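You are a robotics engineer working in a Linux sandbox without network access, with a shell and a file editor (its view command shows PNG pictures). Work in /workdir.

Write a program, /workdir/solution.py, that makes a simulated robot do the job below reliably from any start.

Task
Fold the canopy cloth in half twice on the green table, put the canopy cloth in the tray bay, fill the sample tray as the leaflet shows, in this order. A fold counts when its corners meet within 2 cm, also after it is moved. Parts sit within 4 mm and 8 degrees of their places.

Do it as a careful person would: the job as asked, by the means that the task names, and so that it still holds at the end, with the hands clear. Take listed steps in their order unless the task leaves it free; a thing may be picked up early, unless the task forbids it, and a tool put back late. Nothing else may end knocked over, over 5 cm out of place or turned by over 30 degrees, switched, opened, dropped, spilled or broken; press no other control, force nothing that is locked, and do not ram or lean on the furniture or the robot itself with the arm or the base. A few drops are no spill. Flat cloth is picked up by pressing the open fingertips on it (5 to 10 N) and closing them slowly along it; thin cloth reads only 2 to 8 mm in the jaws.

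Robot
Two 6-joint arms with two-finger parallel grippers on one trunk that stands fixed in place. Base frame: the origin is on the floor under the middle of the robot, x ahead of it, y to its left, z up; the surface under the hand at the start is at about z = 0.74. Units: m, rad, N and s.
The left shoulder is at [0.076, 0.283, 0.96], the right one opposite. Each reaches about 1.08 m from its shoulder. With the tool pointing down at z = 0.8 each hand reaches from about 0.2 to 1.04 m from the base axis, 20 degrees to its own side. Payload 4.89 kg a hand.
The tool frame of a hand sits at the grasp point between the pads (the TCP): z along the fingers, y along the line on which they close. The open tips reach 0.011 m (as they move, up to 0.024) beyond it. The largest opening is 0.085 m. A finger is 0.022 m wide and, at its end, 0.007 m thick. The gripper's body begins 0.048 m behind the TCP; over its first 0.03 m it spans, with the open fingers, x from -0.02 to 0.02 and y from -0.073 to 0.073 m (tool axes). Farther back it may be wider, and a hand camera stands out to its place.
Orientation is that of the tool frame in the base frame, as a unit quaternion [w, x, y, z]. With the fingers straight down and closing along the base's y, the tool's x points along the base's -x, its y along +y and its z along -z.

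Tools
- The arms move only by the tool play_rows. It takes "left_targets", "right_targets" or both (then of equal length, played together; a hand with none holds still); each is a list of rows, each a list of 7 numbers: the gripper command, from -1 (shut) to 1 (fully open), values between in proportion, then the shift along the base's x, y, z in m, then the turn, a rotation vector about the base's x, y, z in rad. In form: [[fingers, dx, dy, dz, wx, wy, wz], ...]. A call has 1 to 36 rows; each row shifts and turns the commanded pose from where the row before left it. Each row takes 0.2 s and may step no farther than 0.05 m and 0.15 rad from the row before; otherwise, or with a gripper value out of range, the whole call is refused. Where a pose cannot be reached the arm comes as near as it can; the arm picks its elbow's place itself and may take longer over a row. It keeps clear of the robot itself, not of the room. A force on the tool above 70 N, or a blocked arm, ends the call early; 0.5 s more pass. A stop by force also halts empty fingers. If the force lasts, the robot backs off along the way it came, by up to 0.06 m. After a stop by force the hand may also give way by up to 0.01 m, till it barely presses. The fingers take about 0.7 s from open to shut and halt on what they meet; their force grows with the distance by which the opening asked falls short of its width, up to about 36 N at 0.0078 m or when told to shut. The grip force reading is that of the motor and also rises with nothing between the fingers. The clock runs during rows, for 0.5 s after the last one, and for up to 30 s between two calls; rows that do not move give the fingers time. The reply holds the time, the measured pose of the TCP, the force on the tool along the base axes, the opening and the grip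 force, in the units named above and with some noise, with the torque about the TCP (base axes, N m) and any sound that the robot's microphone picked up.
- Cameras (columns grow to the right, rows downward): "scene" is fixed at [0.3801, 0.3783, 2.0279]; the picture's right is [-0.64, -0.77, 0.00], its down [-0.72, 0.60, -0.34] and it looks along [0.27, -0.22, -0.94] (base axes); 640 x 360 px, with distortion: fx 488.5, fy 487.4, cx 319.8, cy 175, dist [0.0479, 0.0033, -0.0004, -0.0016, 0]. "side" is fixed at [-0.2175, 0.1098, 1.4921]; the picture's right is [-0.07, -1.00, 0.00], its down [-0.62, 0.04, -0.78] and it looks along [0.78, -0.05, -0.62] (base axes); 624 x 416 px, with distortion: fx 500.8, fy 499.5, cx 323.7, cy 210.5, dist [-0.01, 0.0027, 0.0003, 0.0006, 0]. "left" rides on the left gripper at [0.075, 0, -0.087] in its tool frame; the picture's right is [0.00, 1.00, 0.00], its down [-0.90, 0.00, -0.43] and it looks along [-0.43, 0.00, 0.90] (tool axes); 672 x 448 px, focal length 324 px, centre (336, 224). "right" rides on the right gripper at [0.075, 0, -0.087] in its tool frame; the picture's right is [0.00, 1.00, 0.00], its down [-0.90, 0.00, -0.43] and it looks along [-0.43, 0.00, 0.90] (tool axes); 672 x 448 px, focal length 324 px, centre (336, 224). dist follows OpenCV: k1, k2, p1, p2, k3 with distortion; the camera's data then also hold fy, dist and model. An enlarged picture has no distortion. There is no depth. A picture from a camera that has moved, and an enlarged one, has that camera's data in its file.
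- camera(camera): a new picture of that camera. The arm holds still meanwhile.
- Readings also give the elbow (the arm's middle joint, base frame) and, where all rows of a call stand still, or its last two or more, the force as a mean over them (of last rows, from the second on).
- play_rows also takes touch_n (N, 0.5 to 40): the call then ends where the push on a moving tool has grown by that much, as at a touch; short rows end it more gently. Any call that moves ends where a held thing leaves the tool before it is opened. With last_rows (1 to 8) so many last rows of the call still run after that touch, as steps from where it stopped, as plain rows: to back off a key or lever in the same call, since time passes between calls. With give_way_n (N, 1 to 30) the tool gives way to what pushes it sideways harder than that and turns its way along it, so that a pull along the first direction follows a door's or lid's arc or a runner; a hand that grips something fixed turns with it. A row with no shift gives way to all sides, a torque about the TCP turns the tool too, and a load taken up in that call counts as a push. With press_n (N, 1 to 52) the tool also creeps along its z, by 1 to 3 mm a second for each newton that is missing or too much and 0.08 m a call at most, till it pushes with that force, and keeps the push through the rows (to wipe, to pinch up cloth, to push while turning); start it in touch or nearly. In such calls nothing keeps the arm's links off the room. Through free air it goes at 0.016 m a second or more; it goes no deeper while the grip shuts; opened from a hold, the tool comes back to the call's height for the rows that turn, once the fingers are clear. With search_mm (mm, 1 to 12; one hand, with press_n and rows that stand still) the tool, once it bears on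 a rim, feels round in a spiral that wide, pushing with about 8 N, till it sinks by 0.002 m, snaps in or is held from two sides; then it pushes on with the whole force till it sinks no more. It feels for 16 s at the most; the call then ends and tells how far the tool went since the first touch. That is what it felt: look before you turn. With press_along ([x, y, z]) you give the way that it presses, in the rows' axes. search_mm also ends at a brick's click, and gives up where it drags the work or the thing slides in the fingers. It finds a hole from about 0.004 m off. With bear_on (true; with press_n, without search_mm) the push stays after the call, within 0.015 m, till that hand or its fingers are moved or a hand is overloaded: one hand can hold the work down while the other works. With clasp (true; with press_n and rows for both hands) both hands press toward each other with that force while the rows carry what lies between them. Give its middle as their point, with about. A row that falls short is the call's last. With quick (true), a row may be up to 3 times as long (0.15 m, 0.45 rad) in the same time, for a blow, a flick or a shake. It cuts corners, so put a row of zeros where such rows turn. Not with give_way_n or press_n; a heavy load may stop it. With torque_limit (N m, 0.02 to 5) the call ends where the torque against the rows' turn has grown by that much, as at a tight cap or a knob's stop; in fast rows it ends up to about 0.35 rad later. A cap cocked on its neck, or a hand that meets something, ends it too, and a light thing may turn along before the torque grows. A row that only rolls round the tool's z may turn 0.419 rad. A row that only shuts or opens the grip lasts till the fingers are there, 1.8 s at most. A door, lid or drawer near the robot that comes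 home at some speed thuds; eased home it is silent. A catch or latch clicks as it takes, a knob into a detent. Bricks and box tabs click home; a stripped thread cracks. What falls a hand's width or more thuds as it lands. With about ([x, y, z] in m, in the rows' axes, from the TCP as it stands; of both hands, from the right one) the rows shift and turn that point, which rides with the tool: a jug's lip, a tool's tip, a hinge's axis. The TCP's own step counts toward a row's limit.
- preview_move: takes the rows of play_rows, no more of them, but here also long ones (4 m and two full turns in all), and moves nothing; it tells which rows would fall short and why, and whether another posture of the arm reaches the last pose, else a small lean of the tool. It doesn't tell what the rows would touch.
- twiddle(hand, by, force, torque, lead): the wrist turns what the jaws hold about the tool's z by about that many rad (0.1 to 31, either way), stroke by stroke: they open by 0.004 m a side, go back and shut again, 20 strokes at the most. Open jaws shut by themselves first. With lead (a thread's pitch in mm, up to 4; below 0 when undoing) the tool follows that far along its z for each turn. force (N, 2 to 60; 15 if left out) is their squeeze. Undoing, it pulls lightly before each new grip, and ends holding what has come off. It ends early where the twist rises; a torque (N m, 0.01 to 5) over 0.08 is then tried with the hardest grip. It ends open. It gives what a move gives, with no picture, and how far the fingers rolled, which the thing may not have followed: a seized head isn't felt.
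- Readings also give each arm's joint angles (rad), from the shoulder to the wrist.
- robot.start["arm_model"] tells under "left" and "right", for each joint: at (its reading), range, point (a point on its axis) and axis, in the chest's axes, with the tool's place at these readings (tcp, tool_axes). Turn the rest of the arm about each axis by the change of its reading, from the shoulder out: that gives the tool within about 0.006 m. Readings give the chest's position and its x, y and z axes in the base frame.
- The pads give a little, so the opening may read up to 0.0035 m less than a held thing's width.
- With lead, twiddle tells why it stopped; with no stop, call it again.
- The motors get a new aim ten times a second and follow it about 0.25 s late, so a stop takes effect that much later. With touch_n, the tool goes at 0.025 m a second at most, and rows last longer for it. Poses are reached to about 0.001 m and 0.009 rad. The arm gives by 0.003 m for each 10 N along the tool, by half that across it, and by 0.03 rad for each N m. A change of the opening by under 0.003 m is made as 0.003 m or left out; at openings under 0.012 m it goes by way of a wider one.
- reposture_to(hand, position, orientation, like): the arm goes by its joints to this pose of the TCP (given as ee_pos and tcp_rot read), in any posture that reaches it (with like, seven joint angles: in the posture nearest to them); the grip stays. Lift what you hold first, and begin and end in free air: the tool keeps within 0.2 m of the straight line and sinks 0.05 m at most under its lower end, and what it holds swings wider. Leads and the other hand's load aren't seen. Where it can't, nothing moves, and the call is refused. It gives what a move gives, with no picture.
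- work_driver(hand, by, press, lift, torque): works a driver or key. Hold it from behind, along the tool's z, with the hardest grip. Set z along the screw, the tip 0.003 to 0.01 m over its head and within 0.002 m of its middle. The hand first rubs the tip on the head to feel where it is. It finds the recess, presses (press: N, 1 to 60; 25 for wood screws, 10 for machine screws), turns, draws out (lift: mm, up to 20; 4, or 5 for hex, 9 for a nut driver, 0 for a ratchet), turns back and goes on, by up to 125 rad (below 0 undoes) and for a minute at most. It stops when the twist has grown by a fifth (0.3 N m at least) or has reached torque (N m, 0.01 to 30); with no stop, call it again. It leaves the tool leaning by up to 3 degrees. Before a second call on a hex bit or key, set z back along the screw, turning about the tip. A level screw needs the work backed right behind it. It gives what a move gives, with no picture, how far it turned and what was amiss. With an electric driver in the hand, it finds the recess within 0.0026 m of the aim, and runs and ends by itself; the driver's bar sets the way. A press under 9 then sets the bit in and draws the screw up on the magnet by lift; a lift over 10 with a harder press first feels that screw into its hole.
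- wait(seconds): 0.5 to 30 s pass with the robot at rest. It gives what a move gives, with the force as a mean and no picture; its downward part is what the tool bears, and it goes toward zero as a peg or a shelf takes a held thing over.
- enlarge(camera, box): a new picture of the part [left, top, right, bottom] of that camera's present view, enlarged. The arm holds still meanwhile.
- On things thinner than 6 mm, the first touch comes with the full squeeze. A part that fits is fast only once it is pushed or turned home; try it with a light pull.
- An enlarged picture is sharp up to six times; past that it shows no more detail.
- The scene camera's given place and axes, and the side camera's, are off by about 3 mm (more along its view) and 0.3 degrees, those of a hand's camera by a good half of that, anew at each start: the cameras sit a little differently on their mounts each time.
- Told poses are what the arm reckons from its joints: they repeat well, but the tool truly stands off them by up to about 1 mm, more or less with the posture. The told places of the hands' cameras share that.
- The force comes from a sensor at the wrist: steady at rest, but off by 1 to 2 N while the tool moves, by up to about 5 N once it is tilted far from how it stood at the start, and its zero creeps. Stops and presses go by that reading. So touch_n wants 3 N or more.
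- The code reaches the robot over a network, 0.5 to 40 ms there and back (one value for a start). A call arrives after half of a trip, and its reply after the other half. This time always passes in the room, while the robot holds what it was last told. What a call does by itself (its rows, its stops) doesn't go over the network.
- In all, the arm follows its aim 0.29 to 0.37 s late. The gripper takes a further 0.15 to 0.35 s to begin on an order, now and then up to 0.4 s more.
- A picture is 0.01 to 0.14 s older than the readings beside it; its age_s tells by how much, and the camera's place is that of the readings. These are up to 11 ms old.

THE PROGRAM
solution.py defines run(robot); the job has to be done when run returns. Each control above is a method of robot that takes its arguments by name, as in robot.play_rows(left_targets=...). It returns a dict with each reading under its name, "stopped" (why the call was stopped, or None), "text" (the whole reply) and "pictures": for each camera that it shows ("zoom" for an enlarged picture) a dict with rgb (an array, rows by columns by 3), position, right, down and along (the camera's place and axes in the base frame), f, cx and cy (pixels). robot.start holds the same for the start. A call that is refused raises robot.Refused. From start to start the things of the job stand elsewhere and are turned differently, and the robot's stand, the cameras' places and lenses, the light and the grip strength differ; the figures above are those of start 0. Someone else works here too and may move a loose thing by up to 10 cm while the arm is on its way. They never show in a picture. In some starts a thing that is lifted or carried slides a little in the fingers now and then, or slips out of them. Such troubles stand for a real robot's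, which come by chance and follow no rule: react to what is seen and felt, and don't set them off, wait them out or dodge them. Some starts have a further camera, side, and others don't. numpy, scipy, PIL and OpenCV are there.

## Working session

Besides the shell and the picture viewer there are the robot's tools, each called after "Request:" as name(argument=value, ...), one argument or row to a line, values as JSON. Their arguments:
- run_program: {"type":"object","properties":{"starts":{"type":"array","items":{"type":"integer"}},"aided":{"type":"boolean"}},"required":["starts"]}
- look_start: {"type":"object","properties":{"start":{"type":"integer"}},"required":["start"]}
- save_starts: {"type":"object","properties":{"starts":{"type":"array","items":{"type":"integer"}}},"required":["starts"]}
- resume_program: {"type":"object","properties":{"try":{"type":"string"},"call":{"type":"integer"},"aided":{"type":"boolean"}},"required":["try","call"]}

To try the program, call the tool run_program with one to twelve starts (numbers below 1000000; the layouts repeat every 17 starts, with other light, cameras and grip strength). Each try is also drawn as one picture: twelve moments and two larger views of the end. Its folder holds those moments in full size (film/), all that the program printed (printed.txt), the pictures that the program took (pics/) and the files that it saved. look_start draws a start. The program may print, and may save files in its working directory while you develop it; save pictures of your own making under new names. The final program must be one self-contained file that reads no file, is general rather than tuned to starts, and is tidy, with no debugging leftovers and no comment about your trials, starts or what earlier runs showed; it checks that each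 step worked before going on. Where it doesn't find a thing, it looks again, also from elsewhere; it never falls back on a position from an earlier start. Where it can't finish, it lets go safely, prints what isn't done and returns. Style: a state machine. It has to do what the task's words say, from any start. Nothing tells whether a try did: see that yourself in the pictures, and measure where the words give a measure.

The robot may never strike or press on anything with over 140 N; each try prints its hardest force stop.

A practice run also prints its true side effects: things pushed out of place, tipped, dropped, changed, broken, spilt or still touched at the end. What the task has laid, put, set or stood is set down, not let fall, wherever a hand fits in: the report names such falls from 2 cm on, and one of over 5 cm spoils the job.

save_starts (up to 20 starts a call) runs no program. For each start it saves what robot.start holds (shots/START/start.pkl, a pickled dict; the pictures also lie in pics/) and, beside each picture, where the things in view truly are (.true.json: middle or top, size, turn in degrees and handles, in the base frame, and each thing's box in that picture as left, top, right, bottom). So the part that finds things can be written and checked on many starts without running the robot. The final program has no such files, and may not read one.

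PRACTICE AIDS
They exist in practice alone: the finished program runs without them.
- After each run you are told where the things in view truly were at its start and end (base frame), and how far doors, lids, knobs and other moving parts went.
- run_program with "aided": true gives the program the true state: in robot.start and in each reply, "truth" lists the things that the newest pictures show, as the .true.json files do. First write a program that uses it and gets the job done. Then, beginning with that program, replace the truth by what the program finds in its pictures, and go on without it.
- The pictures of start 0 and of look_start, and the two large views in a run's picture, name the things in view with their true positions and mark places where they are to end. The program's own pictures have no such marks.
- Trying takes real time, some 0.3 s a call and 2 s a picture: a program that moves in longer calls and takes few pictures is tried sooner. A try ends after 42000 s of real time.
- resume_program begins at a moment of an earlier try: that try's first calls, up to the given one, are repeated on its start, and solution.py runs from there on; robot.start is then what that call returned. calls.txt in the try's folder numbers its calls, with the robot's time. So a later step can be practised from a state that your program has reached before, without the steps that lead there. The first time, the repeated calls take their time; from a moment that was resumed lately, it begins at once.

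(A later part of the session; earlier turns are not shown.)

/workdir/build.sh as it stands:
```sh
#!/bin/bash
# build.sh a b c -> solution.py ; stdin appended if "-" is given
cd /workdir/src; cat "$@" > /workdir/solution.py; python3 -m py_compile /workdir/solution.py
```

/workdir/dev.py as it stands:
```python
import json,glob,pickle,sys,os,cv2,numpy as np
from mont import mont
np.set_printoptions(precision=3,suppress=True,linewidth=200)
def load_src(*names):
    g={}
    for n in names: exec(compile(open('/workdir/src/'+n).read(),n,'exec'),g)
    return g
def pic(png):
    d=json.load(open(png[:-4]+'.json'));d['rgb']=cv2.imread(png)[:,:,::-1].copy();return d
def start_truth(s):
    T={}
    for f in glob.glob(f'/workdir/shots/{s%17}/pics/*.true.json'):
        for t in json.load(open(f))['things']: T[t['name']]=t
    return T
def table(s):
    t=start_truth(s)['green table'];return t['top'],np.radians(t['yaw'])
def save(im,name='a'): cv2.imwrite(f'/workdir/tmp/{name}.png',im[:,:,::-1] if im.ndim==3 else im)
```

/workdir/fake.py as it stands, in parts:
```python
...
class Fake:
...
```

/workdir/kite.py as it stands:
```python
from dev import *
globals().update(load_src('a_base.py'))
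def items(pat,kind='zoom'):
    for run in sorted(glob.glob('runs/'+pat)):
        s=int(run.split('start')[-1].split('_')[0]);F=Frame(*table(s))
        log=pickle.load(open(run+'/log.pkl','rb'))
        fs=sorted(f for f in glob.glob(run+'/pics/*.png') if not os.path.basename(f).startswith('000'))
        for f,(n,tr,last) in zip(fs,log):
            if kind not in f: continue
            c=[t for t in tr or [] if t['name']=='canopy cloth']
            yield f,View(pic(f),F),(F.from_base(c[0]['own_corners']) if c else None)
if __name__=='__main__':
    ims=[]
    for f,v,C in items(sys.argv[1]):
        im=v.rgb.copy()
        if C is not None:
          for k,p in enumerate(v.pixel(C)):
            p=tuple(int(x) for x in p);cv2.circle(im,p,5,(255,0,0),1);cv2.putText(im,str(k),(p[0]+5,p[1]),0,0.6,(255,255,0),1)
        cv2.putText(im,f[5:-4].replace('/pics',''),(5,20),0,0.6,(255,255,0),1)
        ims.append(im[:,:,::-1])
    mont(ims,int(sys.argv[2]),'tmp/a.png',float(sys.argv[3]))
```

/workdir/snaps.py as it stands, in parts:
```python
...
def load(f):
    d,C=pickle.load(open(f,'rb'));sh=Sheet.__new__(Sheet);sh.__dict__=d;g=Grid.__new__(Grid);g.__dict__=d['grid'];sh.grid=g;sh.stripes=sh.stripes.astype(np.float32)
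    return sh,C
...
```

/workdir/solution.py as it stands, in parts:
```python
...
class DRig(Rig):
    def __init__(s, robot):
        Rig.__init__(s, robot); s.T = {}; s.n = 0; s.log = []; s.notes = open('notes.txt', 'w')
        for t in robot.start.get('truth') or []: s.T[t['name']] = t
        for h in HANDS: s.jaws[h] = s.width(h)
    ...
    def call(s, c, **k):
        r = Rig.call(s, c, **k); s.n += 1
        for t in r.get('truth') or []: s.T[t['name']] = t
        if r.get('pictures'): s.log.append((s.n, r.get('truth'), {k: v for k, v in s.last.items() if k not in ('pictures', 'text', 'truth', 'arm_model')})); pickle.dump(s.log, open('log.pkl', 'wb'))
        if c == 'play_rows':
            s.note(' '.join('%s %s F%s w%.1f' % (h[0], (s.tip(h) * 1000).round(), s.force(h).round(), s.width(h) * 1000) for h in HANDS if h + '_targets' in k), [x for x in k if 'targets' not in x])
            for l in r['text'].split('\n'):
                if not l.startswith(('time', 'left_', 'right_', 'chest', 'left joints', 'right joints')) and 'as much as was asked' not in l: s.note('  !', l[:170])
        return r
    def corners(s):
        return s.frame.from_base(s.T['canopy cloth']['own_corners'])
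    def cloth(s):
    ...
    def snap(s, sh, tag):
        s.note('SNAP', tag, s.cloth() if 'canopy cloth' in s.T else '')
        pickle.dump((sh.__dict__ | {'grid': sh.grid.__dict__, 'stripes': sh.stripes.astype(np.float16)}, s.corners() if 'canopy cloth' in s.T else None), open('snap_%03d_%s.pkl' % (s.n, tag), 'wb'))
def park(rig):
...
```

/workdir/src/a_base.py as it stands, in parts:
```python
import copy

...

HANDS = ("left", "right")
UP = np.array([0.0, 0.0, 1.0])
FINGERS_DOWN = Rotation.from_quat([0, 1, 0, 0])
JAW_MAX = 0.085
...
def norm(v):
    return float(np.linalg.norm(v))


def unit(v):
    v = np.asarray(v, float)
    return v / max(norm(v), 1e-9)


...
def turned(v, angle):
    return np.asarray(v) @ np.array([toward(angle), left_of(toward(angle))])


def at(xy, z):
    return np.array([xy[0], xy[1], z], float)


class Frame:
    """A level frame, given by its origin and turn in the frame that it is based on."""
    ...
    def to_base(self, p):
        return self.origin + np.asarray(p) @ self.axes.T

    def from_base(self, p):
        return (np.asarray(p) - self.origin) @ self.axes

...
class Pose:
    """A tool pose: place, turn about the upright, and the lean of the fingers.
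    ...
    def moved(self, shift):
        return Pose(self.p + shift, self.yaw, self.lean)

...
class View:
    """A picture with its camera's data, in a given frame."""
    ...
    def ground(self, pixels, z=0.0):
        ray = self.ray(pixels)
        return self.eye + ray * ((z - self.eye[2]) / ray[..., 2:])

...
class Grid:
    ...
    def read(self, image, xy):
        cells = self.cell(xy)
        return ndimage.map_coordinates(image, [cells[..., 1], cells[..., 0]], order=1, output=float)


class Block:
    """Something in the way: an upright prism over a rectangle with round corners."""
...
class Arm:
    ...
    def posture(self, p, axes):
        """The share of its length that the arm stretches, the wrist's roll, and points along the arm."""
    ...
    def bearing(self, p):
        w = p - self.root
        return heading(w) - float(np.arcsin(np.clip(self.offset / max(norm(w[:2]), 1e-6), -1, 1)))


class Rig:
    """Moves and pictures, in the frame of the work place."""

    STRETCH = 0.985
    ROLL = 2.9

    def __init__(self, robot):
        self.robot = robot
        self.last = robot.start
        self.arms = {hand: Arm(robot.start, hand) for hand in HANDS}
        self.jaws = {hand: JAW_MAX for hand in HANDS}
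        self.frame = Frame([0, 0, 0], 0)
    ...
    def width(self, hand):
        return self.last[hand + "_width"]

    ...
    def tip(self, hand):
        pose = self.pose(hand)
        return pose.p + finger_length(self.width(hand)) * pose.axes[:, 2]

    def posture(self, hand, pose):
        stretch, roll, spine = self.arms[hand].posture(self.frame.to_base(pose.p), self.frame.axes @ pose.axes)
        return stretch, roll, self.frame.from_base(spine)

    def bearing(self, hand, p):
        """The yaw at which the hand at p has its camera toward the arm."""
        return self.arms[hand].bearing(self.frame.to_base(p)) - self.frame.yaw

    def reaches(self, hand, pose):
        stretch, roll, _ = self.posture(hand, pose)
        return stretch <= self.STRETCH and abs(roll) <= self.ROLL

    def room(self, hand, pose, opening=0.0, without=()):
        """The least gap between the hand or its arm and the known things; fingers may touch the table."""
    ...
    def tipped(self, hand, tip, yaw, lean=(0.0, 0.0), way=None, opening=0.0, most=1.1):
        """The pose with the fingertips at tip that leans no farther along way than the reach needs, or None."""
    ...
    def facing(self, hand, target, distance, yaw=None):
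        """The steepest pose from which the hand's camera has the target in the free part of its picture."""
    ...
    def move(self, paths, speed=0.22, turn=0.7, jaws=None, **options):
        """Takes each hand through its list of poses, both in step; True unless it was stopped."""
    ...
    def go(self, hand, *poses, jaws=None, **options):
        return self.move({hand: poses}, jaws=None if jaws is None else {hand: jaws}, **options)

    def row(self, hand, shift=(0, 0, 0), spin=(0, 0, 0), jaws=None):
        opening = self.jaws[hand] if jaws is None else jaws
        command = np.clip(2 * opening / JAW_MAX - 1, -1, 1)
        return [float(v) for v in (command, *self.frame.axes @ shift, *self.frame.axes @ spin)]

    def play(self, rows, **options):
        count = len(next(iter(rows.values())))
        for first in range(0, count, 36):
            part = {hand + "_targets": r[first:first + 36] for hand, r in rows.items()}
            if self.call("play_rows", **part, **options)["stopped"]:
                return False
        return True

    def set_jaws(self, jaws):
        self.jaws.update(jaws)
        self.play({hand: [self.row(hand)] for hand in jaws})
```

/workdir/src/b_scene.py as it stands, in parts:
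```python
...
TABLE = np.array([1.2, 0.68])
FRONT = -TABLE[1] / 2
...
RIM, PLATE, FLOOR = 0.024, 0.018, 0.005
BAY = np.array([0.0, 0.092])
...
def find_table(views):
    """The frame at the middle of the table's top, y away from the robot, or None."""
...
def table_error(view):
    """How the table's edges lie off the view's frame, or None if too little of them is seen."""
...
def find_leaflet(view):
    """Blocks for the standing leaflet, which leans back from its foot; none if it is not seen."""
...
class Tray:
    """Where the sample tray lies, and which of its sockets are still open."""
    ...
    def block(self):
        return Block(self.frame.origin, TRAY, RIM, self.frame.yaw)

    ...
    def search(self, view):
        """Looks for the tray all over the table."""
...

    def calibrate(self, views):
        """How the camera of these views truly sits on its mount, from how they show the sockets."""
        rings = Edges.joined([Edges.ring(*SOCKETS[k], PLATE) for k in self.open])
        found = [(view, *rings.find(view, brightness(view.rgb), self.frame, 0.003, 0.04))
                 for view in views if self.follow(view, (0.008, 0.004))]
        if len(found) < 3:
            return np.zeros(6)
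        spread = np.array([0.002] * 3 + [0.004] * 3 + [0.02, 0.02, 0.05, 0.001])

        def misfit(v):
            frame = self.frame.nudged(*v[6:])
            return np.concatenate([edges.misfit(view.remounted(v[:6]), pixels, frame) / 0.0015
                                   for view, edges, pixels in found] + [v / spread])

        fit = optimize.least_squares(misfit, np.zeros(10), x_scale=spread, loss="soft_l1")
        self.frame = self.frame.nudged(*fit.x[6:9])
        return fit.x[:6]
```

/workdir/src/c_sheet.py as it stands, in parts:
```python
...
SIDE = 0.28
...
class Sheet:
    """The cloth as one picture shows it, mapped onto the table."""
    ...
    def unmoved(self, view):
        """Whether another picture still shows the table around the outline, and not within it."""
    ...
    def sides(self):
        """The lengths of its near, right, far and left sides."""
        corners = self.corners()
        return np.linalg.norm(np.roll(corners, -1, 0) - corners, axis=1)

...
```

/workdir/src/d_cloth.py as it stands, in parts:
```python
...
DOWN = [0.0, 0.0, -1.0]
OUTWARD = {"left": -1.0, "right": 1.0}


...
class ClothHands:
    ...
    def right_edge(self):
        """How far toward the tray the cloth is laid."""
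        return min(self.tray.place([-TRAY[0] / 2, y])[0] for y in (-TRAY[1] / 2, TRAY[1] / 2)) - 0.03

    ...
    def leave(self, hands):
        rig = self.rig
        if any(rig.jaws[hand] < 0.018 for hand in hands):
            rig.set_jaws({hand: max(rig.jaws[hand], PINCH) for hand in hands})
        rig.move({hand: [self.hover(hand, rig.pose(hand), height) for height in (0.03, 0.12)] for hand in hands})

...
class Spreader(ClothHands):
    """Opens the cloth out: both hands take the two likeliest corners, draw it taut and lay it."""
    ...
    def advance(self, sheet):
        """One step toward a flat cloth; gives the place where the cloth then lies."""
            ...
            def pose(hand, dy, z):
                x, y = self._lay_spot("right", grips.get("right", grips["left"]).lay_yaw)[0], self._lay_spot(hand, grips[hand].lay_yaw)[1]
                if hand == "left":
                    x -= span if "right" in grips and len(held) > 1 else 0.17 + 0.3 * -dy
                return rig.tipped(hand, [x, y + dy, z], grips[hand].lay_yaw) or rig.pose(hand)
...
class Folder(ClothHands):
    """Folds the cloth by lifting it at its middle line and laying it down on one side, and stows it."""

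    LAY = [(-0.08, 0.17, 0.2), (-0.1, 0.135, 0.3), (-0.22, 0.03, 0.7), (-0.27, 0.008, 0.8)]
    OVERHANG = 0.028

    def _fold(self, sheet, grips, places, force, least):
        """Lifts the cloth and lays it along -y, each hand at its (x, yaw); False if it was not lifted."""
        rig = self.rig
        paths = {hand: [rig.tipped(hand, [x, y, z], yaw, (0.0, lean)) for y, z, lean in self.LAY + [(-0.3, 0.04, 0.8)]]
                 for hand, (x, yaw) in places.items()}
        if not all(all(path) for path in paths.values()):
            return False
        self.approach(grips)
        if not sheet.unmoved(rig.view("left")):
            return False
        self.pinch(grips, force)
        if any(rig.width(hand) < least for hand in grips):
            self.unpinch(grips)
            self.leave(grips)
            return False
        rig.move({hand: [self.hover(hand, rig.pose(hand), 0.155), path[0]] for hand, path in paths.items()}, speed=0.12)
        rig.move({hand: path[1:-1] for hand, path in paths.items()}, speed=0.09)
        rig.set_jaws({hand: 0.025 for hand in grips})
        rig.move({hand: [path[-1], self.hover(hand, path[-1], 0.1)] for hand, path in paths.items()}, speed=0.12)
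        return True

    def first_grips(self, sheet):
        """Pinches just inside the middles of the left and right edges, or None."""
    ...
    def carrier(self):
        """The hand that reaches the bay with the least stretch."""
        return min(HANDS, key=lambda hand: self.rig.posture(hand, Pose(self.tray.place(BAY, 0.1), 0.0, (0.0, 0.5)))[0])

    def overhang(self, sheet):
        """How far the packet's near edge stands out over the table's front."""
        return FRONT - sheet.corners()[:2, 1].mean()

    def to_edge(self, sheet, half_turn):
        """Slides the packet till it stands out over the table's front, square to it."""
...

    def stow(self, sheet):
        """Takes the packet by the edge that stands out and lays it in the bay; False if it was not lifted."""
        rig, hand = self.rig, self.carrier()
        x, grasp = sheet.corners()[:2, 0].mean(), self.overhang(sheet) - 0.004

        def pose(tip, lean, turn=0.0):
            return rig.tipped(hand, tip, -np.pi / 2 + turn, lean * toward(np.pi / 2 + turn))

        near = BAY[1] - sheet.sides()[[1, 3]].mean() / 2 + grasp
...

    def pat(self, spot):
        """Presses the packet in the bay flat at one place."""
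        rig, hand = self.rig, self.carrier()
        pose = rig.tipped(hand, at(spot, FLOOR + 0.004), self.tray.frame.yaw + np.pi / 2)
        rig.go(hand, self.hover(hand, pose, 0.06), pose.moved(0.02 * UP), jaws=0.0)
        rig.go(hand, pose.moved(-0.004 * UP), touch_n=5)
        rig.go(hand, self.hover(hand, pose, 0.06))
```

```bash
cd /workdir && python3 - <<'E'
s=open('src/d_cloth.py').read()
a=s.index('    def stow(self');b=s.index('    def pat(self')
s=s[:a]+'''    def _stow_poses(self, hand, x, grasp, depth):
        """The poses for taking the packet at the table's front and for laying it, as flat as there is room for."""
        rig, near = self.rig, BAY[1] - depth / 2 + grasp
        taking = [(-0.05, 0.14, 0.8), (-0.09, 0.06, 1.1), (-0.06, 0.004, 1.35), (-0.004, 0.004, 1.35),
                  (0.01, 0.05, 1.1), (0.08, 0.19, 0.5)]
        for last in np.arange(1.0, 0.45, -0.05):
            laying = [(0.105, 0.19, 0.5), (0.1, 0.15 - grasp, 0.5), (0.035, 0.055, (0.5 + last) / 2), (0.0, 0.02, last),
                      (-0.025, 0.04, last), (-0.035, 0.12, 0.3)]
            for yaw in (np.pi, 0.0):
                turn = self.tray.frame.yaw
                take = [rig.tipped(hand, [x, FRONT + y, z], yaw, (0.0, lean), most=0.01) for y, z, lean in taking]
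                lay = [rig.tipped(hand, self.tray.place([BAY[0], near + y], z), yaw + turn, turned([0.0, lean], turn))
                       for y, z, lean in laying]
                if all(take + lay) and min(rig.room(hand, pose, 0.018, ["tray"]) for pose in lay) > 0.008:
                    return take, lay
        return None, None

    def stow(self, sheet):
        """Takes the packet by the edge that stands out and lays it in the bay; False if it was not lifted."""
        rig, hand = self.rig, self.carrier()
        take, lay = self._stow_poses(hand, sheet.corners()[:2, 0].mean(), self.overhang(sheet) - 0.004,
                                     sheet.sides()[[1, 3]].mean())
        if take is None:
            return False
        rig.make_way(hand, take[0], 0.045)
        if not sheet.unmoved(rig.view(hand)):
            return False
        rig.go(hand, *take[1:3])
        rig.go(hand, take[3], speed=0.05)
        rig.play({hand: [rig.row(hand, jaws=opening) for opening in (0.03, 0.015, 0.0, 0.0)]})
        rig.jaws[hand] = 0.0
        if rig.width(hand) < 0.002:
            rig.set_jaws({hand: 0.045})
            rig.go(hand, *take[2::-1])
            return False
        if rig.go(hand, *take[4:], lay[0], speed=0.12) and rig.go(hand, *lay[1:4], speed=0.06):
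            rig.set_jaws({hand: 0.018})
            rig.go(hand, *lay[4:], speed=0.12)
        else:
            self.leave([hand])
        return True

'''+s[b:]
s=s.replace('OUTWARD = {"left": -1.0, "right": 1.0}\n','')
open('src/d_cloth.py','w').write(s)
s=open('src/a_base.py').read()
s=s.replace('HANDS = ("left", "right")\n','HANDS = ("left", "right")\nOUTWARD = {"left": -1.0, "right": 1.0}\n')
s=s.replace('''    def row(self, hand,''','''    def rest(self, hand):
        """A pose in which the hand is out of the other's way."""
        root = self.frame.from_base(self.arms[hand].root)[:2]
        p = at(root + 0.48 * unit([0.6 * OUTWARD[hand], -0.15] - root), 0.3)
        return self.tipped(hand, p, self.bearing(hand, p))

    def make_way(self, hand, pose, jaws=None):
        """Takes the hand to a pose in free air, and the other hand to its rest."""
        other = HANDS[hand == "left"]
        paths = {hand: [pose]}
        if norm(self.pose(other).p - self.rest(other).p) > 0.02:
            paths[other] = [self.rest(other)]
            if norm((self.pose(other).p - pose.p)[:2]) < 0.25:
                self.move({other: paths.pop(other)})
        return self.move(paths, jaws=None if jaws is None else {hand: jaws})

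    def row(self, hand,''')
open('src/a_base.py','w').write(s)
E
cat > src/g_job.py <<'E'


# ---------------------------------------------------------------- the job

class Job:
    """The state machine: each state does one step, checks it and returns the next state."""

    OVERVIEW = (121, 0, 551, 287)

    def __init__(self, robot):
        self.rig = Rig(robot)
        self.tray = Tray()
        self.spreader = Spreader(self.rig, self.tray)
        self.folder = Folder(self.rig, self.tray)
        self.sheet = None
        self.cloth_place = np.array([-0.06, -0.13])
        self.smoothed = False
        self.tries = collections.Counter()
        self.undone = []

    def run(self):
        state = self.find_work_place
        while state:
            state = state()

    def spent(self, step, most):
        """Counts a try at this step; True once there have been too many."""
        self.tries[step] += 1
        return self.tries[step] > most

    def give_up(self, reason):
        self.undone.append(reason)
        return self.finish

    # -- the work place

    def find_work_place(self):
        rig = self.rig
        views = [View(rig.robot.start["pictures"]["scene"], rig.frame)]
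        frame = find_table(views)
        if frame is None:
            rig.move({hand: [rig.pose(hand).moved(0.15 * UP)] for hand in HANDS})
            frame = find_table([rig.view(camera) for camera in rig.robot.start["pictures"]])
        if frame is None:
            self.undone.append("the green table was not found")
            return None
        rig.frame = frame
        rig.blocks["table"] = Block((0, 0), TABLE, 0.0)
        rig.blocks["parts"] = Block((0.475, 0.0), (0.26, 0.66), 0.08)
        rig.move({hand: [rig.pose(hand).moved(max(0.32 - rig.pose(hand).p[2], 0) * UP)] for hand in HANDS})
        return self.find_tray

    def find_tray(self):
        rig = self.rig
        for target in ((0.1, -0.08), (0.25, -0.12), (-0.1, -0.1)):
            rig.make_way("left", rig.facing("left", at(target, 0), 0.62, np.pi / 2), JAW_MAX)
            error = table_error(rig.view("left"))
            if error:
                rig.frame = Frame(rig.frame.to_base(error.origin), rig.frame.yaw + error.yaw)
            view = rig.view("left")
            rig.blocks.update(find_leaflet(view))
            if self.tray.search(view):
                return self.calibrate
        return self.give_up("the sample tray was not found")

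    def calibrate(self):
        """Finds how each hand's camera sits on its mount, from pictures of the sockets from several sides."""
        rig = self.rig
        for hand in HANDS:
            target, views = self.tray.place([0.0, -0.085], PLATE), []
            for turn, distance in ((-1.2, 0.42), (-1.2, 0.24), (0.0, 0.24), (1.2, 0.24)):
                rig.make_way(hand, rig.facing(hand, target, distance, rig.bearing(hand, target) + turn), JAW_MAX)
                views.append(rig.view(hand))
            rig.mounts[hand] = self.tray.calibrate(views)
        rig.blocks["tray"] = self.tray.block()
        return self.inspect_flat

    # -- the cloth

    def see_cloth(self, distance=0.6, hand="left"):
        """Looks at the cloth from over it, from elsewhere if need be; False if it is not found."""
        rig = self.rig
        places = [self.cloth_place, (-0.05, -0.15), (0.2, -0.1), (-0.3, -0.1)]
        for _ in range(6):
            if not places:
                break
            place = places.pop(0)
            rig.make_way(hand, rig.facing(hand, at(place, 0), distance, np.pi / 2), JAW_MAX)
            self.sheet = Sheet(rig.view(hand, self.OVERVIEW), place, 0.28, self.tray)
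            if self.sheet.found:
                self.cloth_place = self.sheet.middle
                if self.sheet.whole or norm(self.sheet.middle - place) < 0.01 and distance >= 0.6:
                    return True
                places.insert(0, self.sheet.middle)
            distance = 0.6
        return self.sheet.found

    def inspect_flat(self):
        if not self.see_cloth():
            return self.give_up("the cloth was not found")
        if self.sheet.area < 0.84 * SIDE ** 2:
            return self.spread
        if self.sheet.flaws().max() > 0.009 and not self.smoothed:
            return self.smooth
        allowed = 0.009 + 0.002 * self.tries["near miss"]
        if self.sheet.flaws().max() <= allowed and self.folder.first_grips(self.sheet):
            return self.fold_once
        self.tries["near miss"] += self.spreader.slides == 0
        return self.spread

    def spread(self):
        self.smoothed = False
        place = None if self.spent("spread", 16) else self.spreader.advance(self.sheet)
        if place is None:
            return self.give_up("the cloth could not be spread out")
        self.smoothed = self.spreader.slides > 0
        self.cloth_place = place
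        return self.inspect_flat

    def smooth(self):
        corners, flaws = self.sheet.corners(), self.sheet.flaws()
        for k in np.nonzero(flaws > 0.009)[0]:
            self.spreader.smooth(corners[k], [unit(corners[j % 4] - corners[k]) for j in (k + 1, k - 1)])
        self.smoothed = True
        return self.inspect_flat

    def fold_once(self):
        if self.spent("fold", 6):
            return self.give_up("the cloth could not be folded")
        self.smoothed = False
        if not self.folder.fold_once(self.sheet):
            return self.inspect_flat
        self.cloth_place = np.array([self.folder.right_edge() - 0.14, -0.21])
        return self.fold_again

    def fold_again(self):
        for force in (9, 10, 12):
            if not self.see_cloth(0.45) or self.sheet.area > 0.6 * SIDE ** 2:
                break
            if self.folder.fold_again(self.sheet, force):
                self.cloth_place = np.array([self.folder.right_edge() - 0.13, -0.21])
                return self.bring_to_edge
        return self.inspect_flat

    def bring_to_edge(self):
        if not self.see_cloth(0.35) or self.sheet.area > 0.35 * SIDE ** 2 or not self.folder.to_edge(self.sheet, True):
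            return self.inspect_flat
        self.cloth_place = self.rig.tip("left")[:2]
        return self.stow

    def stow(self):
        if self.spent("stow", 6) or not self.see_cloth(0.35):
            return self.give_up("the cloth could not be put in the bay")
        if abs(self.folder.overhang(self.sheet) - Folder.OVERHANG) > 0.008:
            self.folder.to_edge(self.sheet, False)
            self.cloth_place = self.rig.tip("left")[:2]
            return self.stow
        if not self.folder.stow(self.sheet):
            return self.stow
        self.cloth_place = self.tray.place(BAY)[:2]
        return self.inspect_bay

    def inspect_bay(self):
        hand = self.folder.carrier()
        self.see_cloth(0.35, hand)
        corners = self.sheet.corners()
        for spot in np.linspace(corners[0], corners[1], 3):
            self.folder.pat(spot + 0.016 * np.sign(np.round(corners.mean(0) - spot, 1)))
        self.see_cloth(0.35, hand)
        return self.finish

    def finish(self):
        rig = self.rig
        rig.move({hand: [rig.rest(hand)] for hand in HANDS})
        for reason in self.undone:
            print("Not done:", reason)


def run(robot):
    Job(robot).run()
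E
sed -i 's/^import copy$/import collections\nimport copy/' src/a_base.py
cat > src/dbg.py <<'E'

import pickle, os, traceback
np.set_printoptions(precision=3, suppress=True, linewidth=200)
def start_no():
    try: return int(os.getcwd().split('start')[-1].split('_')[0].split('/')[0])
    except ValueError: return 0
PlainRig = Rig
class Rig(PlainRig):
    def __init__(s, robot):
        PlainRig.__init__(s, robot); s.T = {}; s.n = 0; s.log = []; s.notes = open('notes.txt', 'w')
        for t in robot.start.get('truth') or []: s.T[t['name']] = t
        for h in HANDS: s.jaws[h] = s.width(h)
    def note(s, *a):
        print(s.n, round(s.last['time']), *a, file=s.notes, flush=True)
    def view(s, camera, box=None):
        v = PlainRig.view(s, camera, box)
        d = dict(v.__dict__); d['rgb'] = cv2.imencode('.png', v.rgb)[1]; d['free'] = cv2.imencode('.png', v.free)[1]
        T = {k: {a: (s.frame.from_base(b) if a in ('centre', 'top', 'own_corners') else b) for a, b in t.items()} for k, t in s.T.items()}
        pickle.dump((d, T, s.frame.yaw, {h: (s.pose(h).p, s.pose(h).yaw, s.pose(h).lean, s.width(h)) for h in HANDS}), open('view_%03d_%s.pkl' % (s.n, camera), 'wb'))
        return v
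    def call(s, c, **k):
        r = PlainRig.call(s, c, **k); s.n += 1
        for t in r.get('truth') or []: s.T[t['name']] = t
        if c == 'play_rows':
            s.note(' '.join('%s %s F%s w%.1f' % (h[0], (s.tip(h) * 1000).round(), s.force(h).round(), s.width(h) * 1000) for h in HANDS if h + '_targets' in k), [x for x in k if 'targets' not in x])
            for l in r['text'].split('\n'):
                if not l.startswith(('time', 'left_', 'right_', 'chest', 'left joints', 'right joints')) and 'as much as was asked' not in l: s.note('  !', l[:200])
        return r
    def corners(s):
        return s.frame.from_base(s.T['canopy cloth']['own_corners']) if 'canopy cloth' in s.T else None
    def cloth(s):
        if 'canopy cloth' not in s.T: return ''
        c = s.T['canopy cloth']; C = s.corners(); D = np.sort(np.linalg.norm(C[:, None] - C, axis=-1)[np.triu_indices(4, 1)])
        return '%s top%d pairs%s' % ((C * 1000).round().astype(int).tolist(), (c['top_z'] - .74) * 1000, (D[[0, 1, 5]] * 1000).round().astype(int).tolist())
    def snap(s, sh, tag):
        s.note('SNAP', tag, s.cloth(), *(('area%.2f' % (sh.area / SIDE ** 2), 'sides', (sh.sides() * 1000).round(), 'flaws', (sh.flaws() * 1000).round()) if sh.found else ()))
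        pickle.dump((sh.__dict__ | {'grid': sh.grid.__dict__, 'stripes': sh.stripes.astype(np.float16), 'depth': None}, s.corners()), open('snap_%03d_%s.pkl' % (s.n, tag), 'wb'))
class DJob(Job):
    def see_cloth(s, *a):
        ok = Job.see_cloth(s, *a); s.rig.snap(s.sheet, s.before[:9] + '-' + s.now[:9])
        if ok: s.hist.append('%.2f' % (s.sheet.area / SIDE ** 2) + ('/%d' % (s.sheet.flaws().max() * 1000) if s.sheet.area > .84 * SIDE ** 2 else ''))
        if s.now not in ('inspect_flat',) and s.rig.cloth(): s.hist.append(s.rig.cloth().split('pairs')[1].replace(' ', ''))
        return ok
    def run(s, state=None, stop=()):
        state = state or s.find_work_place; s.hist = []; s.now = ''
        try:
            while state and state.__name__ not in stop:
                s.before, s.now = s.now, state.__name__; s.rig.note('STATE', s.now, s.rig.mounts if s.before == 'calibrate' else '')
                if s.now not in ('inspect_flat', 'find_work_place', 'find_tray', 'calibrate', 'spread'): s.hist.append(s.now)
                state = state()
                if s.now == 'spread': s.hist.append('s' if s.spreader.slides else 'P%d' % len(s.spreader.known))
        except Exception: print(traceback.format_exc()[-900:])
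        print(' '.join(s.hist))
def run(robot):
    DJob(robot).run()
E
./build.sh a_base.py b_scene.py c_sheet.py d_cloth.py g_job.py dbg.py && cat > fake2.py <<'E'
# dry run with a rendered flat scene: python3 fake2.py START...
from fake import *
g={};exec(compile(open('/workdir/solution.py').read(),'solution.py','exec'),g)
os.chdir('/workdir/tmp')
for n in map(int,sys.argv[1:]):
    F=g['Frame'](*table(n));TF=g['Frame']([.225,-.118,0],0);box=[None]
    def render(d):
        v=g['View'](d,F);u=np.stack(np.meshgrid(np.arange(672),np.arange(448)),-1);ins=g['inside'];P=v.ground(u);im=np.zeros((448,672,3),np.uint8)+70
        im[ins(P,(1.2,.68))]=(110,150,105);im[ins(P,(.42,.3),(.11,.26))]=220
        Q=TF.from_base(v.ground(u,.018));im[ins(Q,(.212,.37))]=(60,63,72);im[ins(Q,(.2,.182),(0,-.0875))]=130
        for c,r in g['SOCKETS']: im[np.linalg.norm(Q[...,:2]-c,axis=-1)<r]=50
        now=getattr(J,'now','')
        c,sz={'fold_again':((-.05,-.21),(.28,.14)),'bring_to_edge':((-.04,-.21),(.14,.14)),'stow':((-.01,-.297),(.14,.14)),'inspect_bay':((.225,-.026),(.14,.14))}.get(now,((-.05,-.17),(.28,.28) if J.tries['spread']>1 else (.2,.26)))
        m=ins(P,sz,c)
        if sz[0]==.28 and sz[1]==.28 and not J.smoothed and now=='inspect_flat': m&=np.abs(P[...,:2]-c).sum(-1)<.255
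        im[m]=(35,50,120);return cv2.GaussianBlur(im,(0,0),.7)
    fk=Fake(n,render);fk.st['left_width']=fk.st['right_width']=.085
    old=fk.play_rows
    def pr(**k):
        r=old(**k)
        for h in ('left','right'):
            fk.st[h+'_width']=r[h+'_width']=max(r[h+'_width'],.004)
            if h+'_targets' in k:
                J.rig.last=r;p=J.rig.pose(h)
                if J.rig.frame.yaw and not J.rig.reaches(h,p): print('   unreachable',J.now,h,p.p,J.rig.posture(h,p)[:2])
        return r
    fk.play_rows=pr
    J=g['DJob'](fk);J.rig.T={};print('start',n);J.run();print(round(fk.st['time']),'s',J.rig.n,'calls',{k:(b.centre-b.half).round(2).tolist() for k,b in J.rig.blocks.items() if k in('leaflet 0','tray')})
E
python3 fake2.py 0 5 13 12
```

```text
start 0
   unreachable spread left [-0.17  -0.042  0.031] (0.9945828374909718, 0.770372538698879)
0.66 P2 0.66 s 0.99/3 fold_once fold_again 0.49 bring_to_edge 0.25 stow 0.25 inspect_bay 0.25 0.25 finish
194 s 105 calls {'leaflet 0': [-0.11, 0.1], 'tray': [0.12, -0.31]}
start 5
   unreachable spread left [-0.172 -0.041  0.031] (1.000334368486877, 0.6936148952742439)
Not done: the cloth could not be folded
0.66 P2 0.66 s 0.99/2 fold_once 0.98/18 smooth 0.99/3 fold_once 0.98/18 smooth 0.99/3 fold_once 0.98/18 smooth 0.99/3 fold_once 0.98/18 smooth 0.99/3 fold_once 0.98/18 smooth 0.99/3 fold_once 0.98/18 smooth 0.99/3 fold_once finish
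341 s 194 calls {'leaflet 0': [-0.11, 0.1], 'tray': [0.12, -0.31]}
start 13
   unreachable spread right [ 0.003 -0.05   0.03 ] (0.9928852165717363, -0.45859153904889444)
   unreachable spread right [ 0.003 -0.05   0.05 ] (0.9935231719714896, -0.45859153904889444)
0.66 P2 0.66 s 0.99/3 fold_once fold_again 0.50 bring_to_edge 0.24 stow 0.25 inspect_bay 0.25 0.25 finish
200 s 105 calls {'leaflet 0': [-0.11, 0.11], 'tray': [0.12, -0.3]}
start 12
   unreachable spread right [ 0.075 -0.039  0.031] (1.0056642222102192, 1.2663228115928866)
0.66 P2 0.66 s 0.99/2 fold_once fold_again 0.50 bring_to_edge 0.24 stow 0.25 inspect_bay 0.25 0.25 finish
201 s 105 calls {'leaflet 0': [-0.11, 0.11], 'tray': [0.12, -0.3]}
```

```bash
cd /workdir && sed -i 's/STRETCH = 0.985/STRETCH = 0.978/' src/a_base.py && python3 - <<'E'
from kite import *
for s in (5,0,13,12,4):
    class R: start=pickle.load(open(f'shots/{s}/start.pkl','rb'))
    rig=Rig(R);rig.frame=Frame(*table(s))
    for h,x,yaws in (('right',.073,(np.pi,)),('left',-.172,(0,np.pi))):
      for yaw in yaws:
        o=[]
        for y,z,l in [(-0.08, 0.17, 0.2), (-0.1, 0.135, 0.3), (-0.22, 0.03, 0.7), (-0.27, 0.008, 0.8)]:
            p=rig.tipped(h,[x,y,z],yaw,(0,l));q=Pose([x,y,z],yaw,(0,l))
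            o.append((None if p is None else p.lean.round(2).tolist(),np.round(rig.posture(h,p or q)[:2],2).tolist()))
        print(s,h,round(yaw),o)
E
```

```text
5 right 3 [([-0.43, 0.29], [0.97, 0.2]), ([-0.39, 0.37], [0.98, 0.17]), ([-0.68, 0.74], [0.98, 0.19]), (None, [1.13, -0.22])]
5 left 0 [([-0.03, 0.22], [0.97, -2.52]), ([0.0, 0.3], [0.93, -2.56]), ([0.0, 0.7], [0.76, -2.73]), ([0.0, 0.8], [0.73, -2.83])]
5 left 3 [([-0.03, 0.22], [0.97, 0.62]), ([0.0, 0.3], [0.93, 0.59]), ([0.0, 0.7], [0.76, 0.41]), ([0.0, 0.8], [0.73, 0.32])]
0 right 3 [([-0.23, 0.26], [0.97, 0.24]), ([-0.19, 0.35], [0.97, 0.2]), ([-0.24, 0.73], [0.98, 0.02]), ([-0.36, 0.82], [0.97, 0.0])]
0 left 0 [([-0.03, 0.23], [0.97, -2.44]), ([0.0, 0.3], [0.93, -2.47]), ([0.0, 0.7], [0.75, -2.63]), ([0.0, 0.8], [0.7, -2.71])]
0 left 3 [([-0.03, 0.23], [0.97, 0.7]), ([0.0, 0.3], [0.93, 0.67]), ([0.0, 0.7], [0.75, 0.52]), ([0.0, 0.8], [0.7, 0.44])]
13 right 3 [([0.0, 0.2], [0.97, 1.18]), ([0.0, 0.3], [0.91, 1.17]), ([0.0, 0.7], [0.71, 1.13]), ([0.0, 0.8], [0.66, 1.12])]
13 left 0 [([0.0, 0.2], [0.83, -1.57]), ([0.0, 0.3], [0.76, -1.57]), ([0.0, 0.7], [0.51, -1.56]), ([0.0, 0.8], [0.45, -1.56])]
13 left 3 [([0.0, 0.2], [0.83, 1.58]), ([0.0, 0.3], [0.76, 1.58]), ([0.0, 0.7], [0.51, 1.58]), ([0.0, 0.8], [0.45, 1.58])]
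12 right 3 [([0.0, 0.2], [0.94, 1.24]), ([0.0, 0.3], [0.88, 1.23]), ([0.0, 0.7], [0.67, 1.19]), ([0.0, 0.8], [0.62, 1.18])]
12 left 0 [([0.0, 0.2], [0.84, -1.5]), ([0.0, 0.3], [0.78, -1.5]), ([0.0, 0.7], [0.53, -1.49]), ([0.0, 0.8], [0.47, -1.48])]
12 left 3 [([0.0, 0.2], [0.84, 1.64]), ([0.0, 0.3], [0.78, 1.64]), ([0.0, 0.7], [0.53, 1.65]), ([0.0, 0.8], [0.47, 1.66])]
4 right 3 [([-0.03, 0.27], [0.97, 1.13]), ([0.0, 0.3], [0.94, 1.12]), ([0.0, 0.7], [0.75, 1.08]), ([0.0, 0.8], [0.7, 1.06])]
4 left 0 [([0.0, 0.2], [0.82, -1.63]), ([0.0, 0.3], [0.75, -1.63]), ([0.0, 0.7], [0.5, -1.64]), ([0.0, 0.8], [0.43, -1.65])]
4 left 3 [([0.0, 0.2], [0.82, 1.51]), ([0.0, 0.3], [0.75, 1.51]), ([0.0, 0.7], [0.5, 1.5]), ([0.0, 0.8], [0.43, 1.49])]
```

```bash
cd /workdir && python3 - <<'E'
s=open('src/d_cloth.py').read()
s=s.replace('''    LAY = [(-0.08, 0.17, 0.2), (-0.1, 0.135, 0.3), (-0.22, 0.03, 0.7), (-0.27, 0.008, 0.8)]
    OVERHANG = 0.028
''','''    OVERHANG = 0.028

    def _lay_poses(self, hand, x, yaw):
        """The hand's way along -y, tipping the ridge over as far as reach and room allow, or None."""
        rig = self.rig
        way = [(-0.08, 0.17, 0.2), (-0.1, 0.135, 0.3), (-0.22, 0.03, 0.7), (-0.27, 0.008, 0.8), (-0.3, 0.04, 0.8)]
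        for most in np.arange(0.8, 0.05, -0.05):
            poses = [rig.tipped(hand, [x, y, z], yaw, (0.0, min(lean, most)), most=0.55) for y, z, lean in way]
            if all(pose and rig.room(hand, pose, 0.025) > 0.002 for pose in poses):
                return poses
        return None
''')
s=s.replace('''        paths = {hand: [rig.tipped(hand, [x, y, z], yaw, (0.0, lean)) for y, z, lean in self.LAY + [(-0.3, 0.04, 0.8)]]
                 for hand, (x, yaw) in places.items()}
        if not all(all(path) for path in paths.values()):
''','''        paths = {hand: self._lay_poses(hand, *place) for hand, place in places.items()}
        if not all(paths.values()):
''')
open('src/d_cloth.py','w').write(s)
E
./build.sh a_base.py b_scene.py c_sheet.py d_cloth.py g_job.py dbg.py; for s in 5 0 4; do python3 fake2.py $s | grep -v unreach; grep -A12 "STATE fold_once" tmp/notes.txt | tail -4 | cut -c1-150; done; python3 - <<'E'
from dev import *
globals().update(load_src('a_base.py','b_scene.py','c_sheet.py','d_cloth.py'))
for s in (5,0,13,12,4):
    class R: start=pickle.load(open(f'shots/{s}/start.pkl','rb'))
    rig=Rig(R);rig.frame=Frame(*table(s));tr=Tray();tr.frame=Frame([.225,-.118,0],0)
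    rig.blocks={'table':Block((0,0),TABLE,0),'tray':tr.block(),'parts':Block((0.475, 0.0), (0.26, 0.66), 0.08)};F=Folder(rig,tr)
    t,l=F._stow_poses(F.carrier(),-.01,.024,.143)
    print(s,F._lay_poses('right',.073,np.pi)[3].lean,F._lay_poses('left',-.17,np.pi)[3].lean,F.carrier(),l[3].yaw,l[3].lean)
E
```

```text
start 5
0.66 P2 0.66 s 0.99/2 fold_once fold_again 0.49 bring_to_edge 0.25 stow 0.25 inspect_bay 0.25 0.25 finish
195 s 105 calls {'leaflet 0': [-0.11, 0.1], 'tray': [0.12, -0.31]}
55 93 l [-173. -173.    4.] F[0. 0. 0.] w4.0 ['press_n', 'press_along']
55 93   ! 
56 95 r [  69. -173.    8.] F[0. 0. 0.] w4.0 ['press_n', 'press_along']
56 95   ! 
start 0
0.66 P2 0.66 s 0.99/3 fold_once fold_again 0.49 bring_to_edge 0.25 stow 0.25 inspect_bay 0.25 0.25 finish
194 s 105 calls {'leaflet 0': [-0.11, 0.1], 'tray': [0.12, -0.31]}
55 93 l [-173. -174.    4.] F[0. 0. 0.] w4.0 ['press_n', 'press_along']
55 93   ! 
56 95 r [  70. -174.    6.] F[0. 0. 0.] w4.0 ['press_n', 'press_along']
56 95   ! 
start 4
0.66 P2 0.66 s 0.99/3 fold_once fold_again 0.50 bring_to_edge 0.24 stow 0.25 inspect_bay 0.25 0.25 finish
200 s 105 calls {'leaflet 0': [-0.11, 0.11], 'tray': [0.12, -0.3]}
54 94 l [-174. -166.    4.] F[0. 0. 0.] w4.0 ['press_n', 'press_along']
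54 94   ! 
55 97 r [  72. -166.    4.] F[0. 0. 0.] w4.0 ['press_n', 'press_along']
55 97   ! 
5 [-0.48   0.357] [0.  0.8] left 3.141592653589793 [0.   0.75]
0 [-0.319  0.772] [0.  0.8] left 3.141592653589793 [0.  0.8]
13 [0.  0.8] [0.  0.8] right 3.141592653589793 [0.  0.7]
12 [0.  0.8] [0.  0.8] right 3.141592653589793 [0.  0.7]
4 [0.  0.8] [0.  0.8] right 3.141592653589793 [0.  0.7]
```

```bash
cd /workdir
cp -r src src_020
```

```text
(no output)
```

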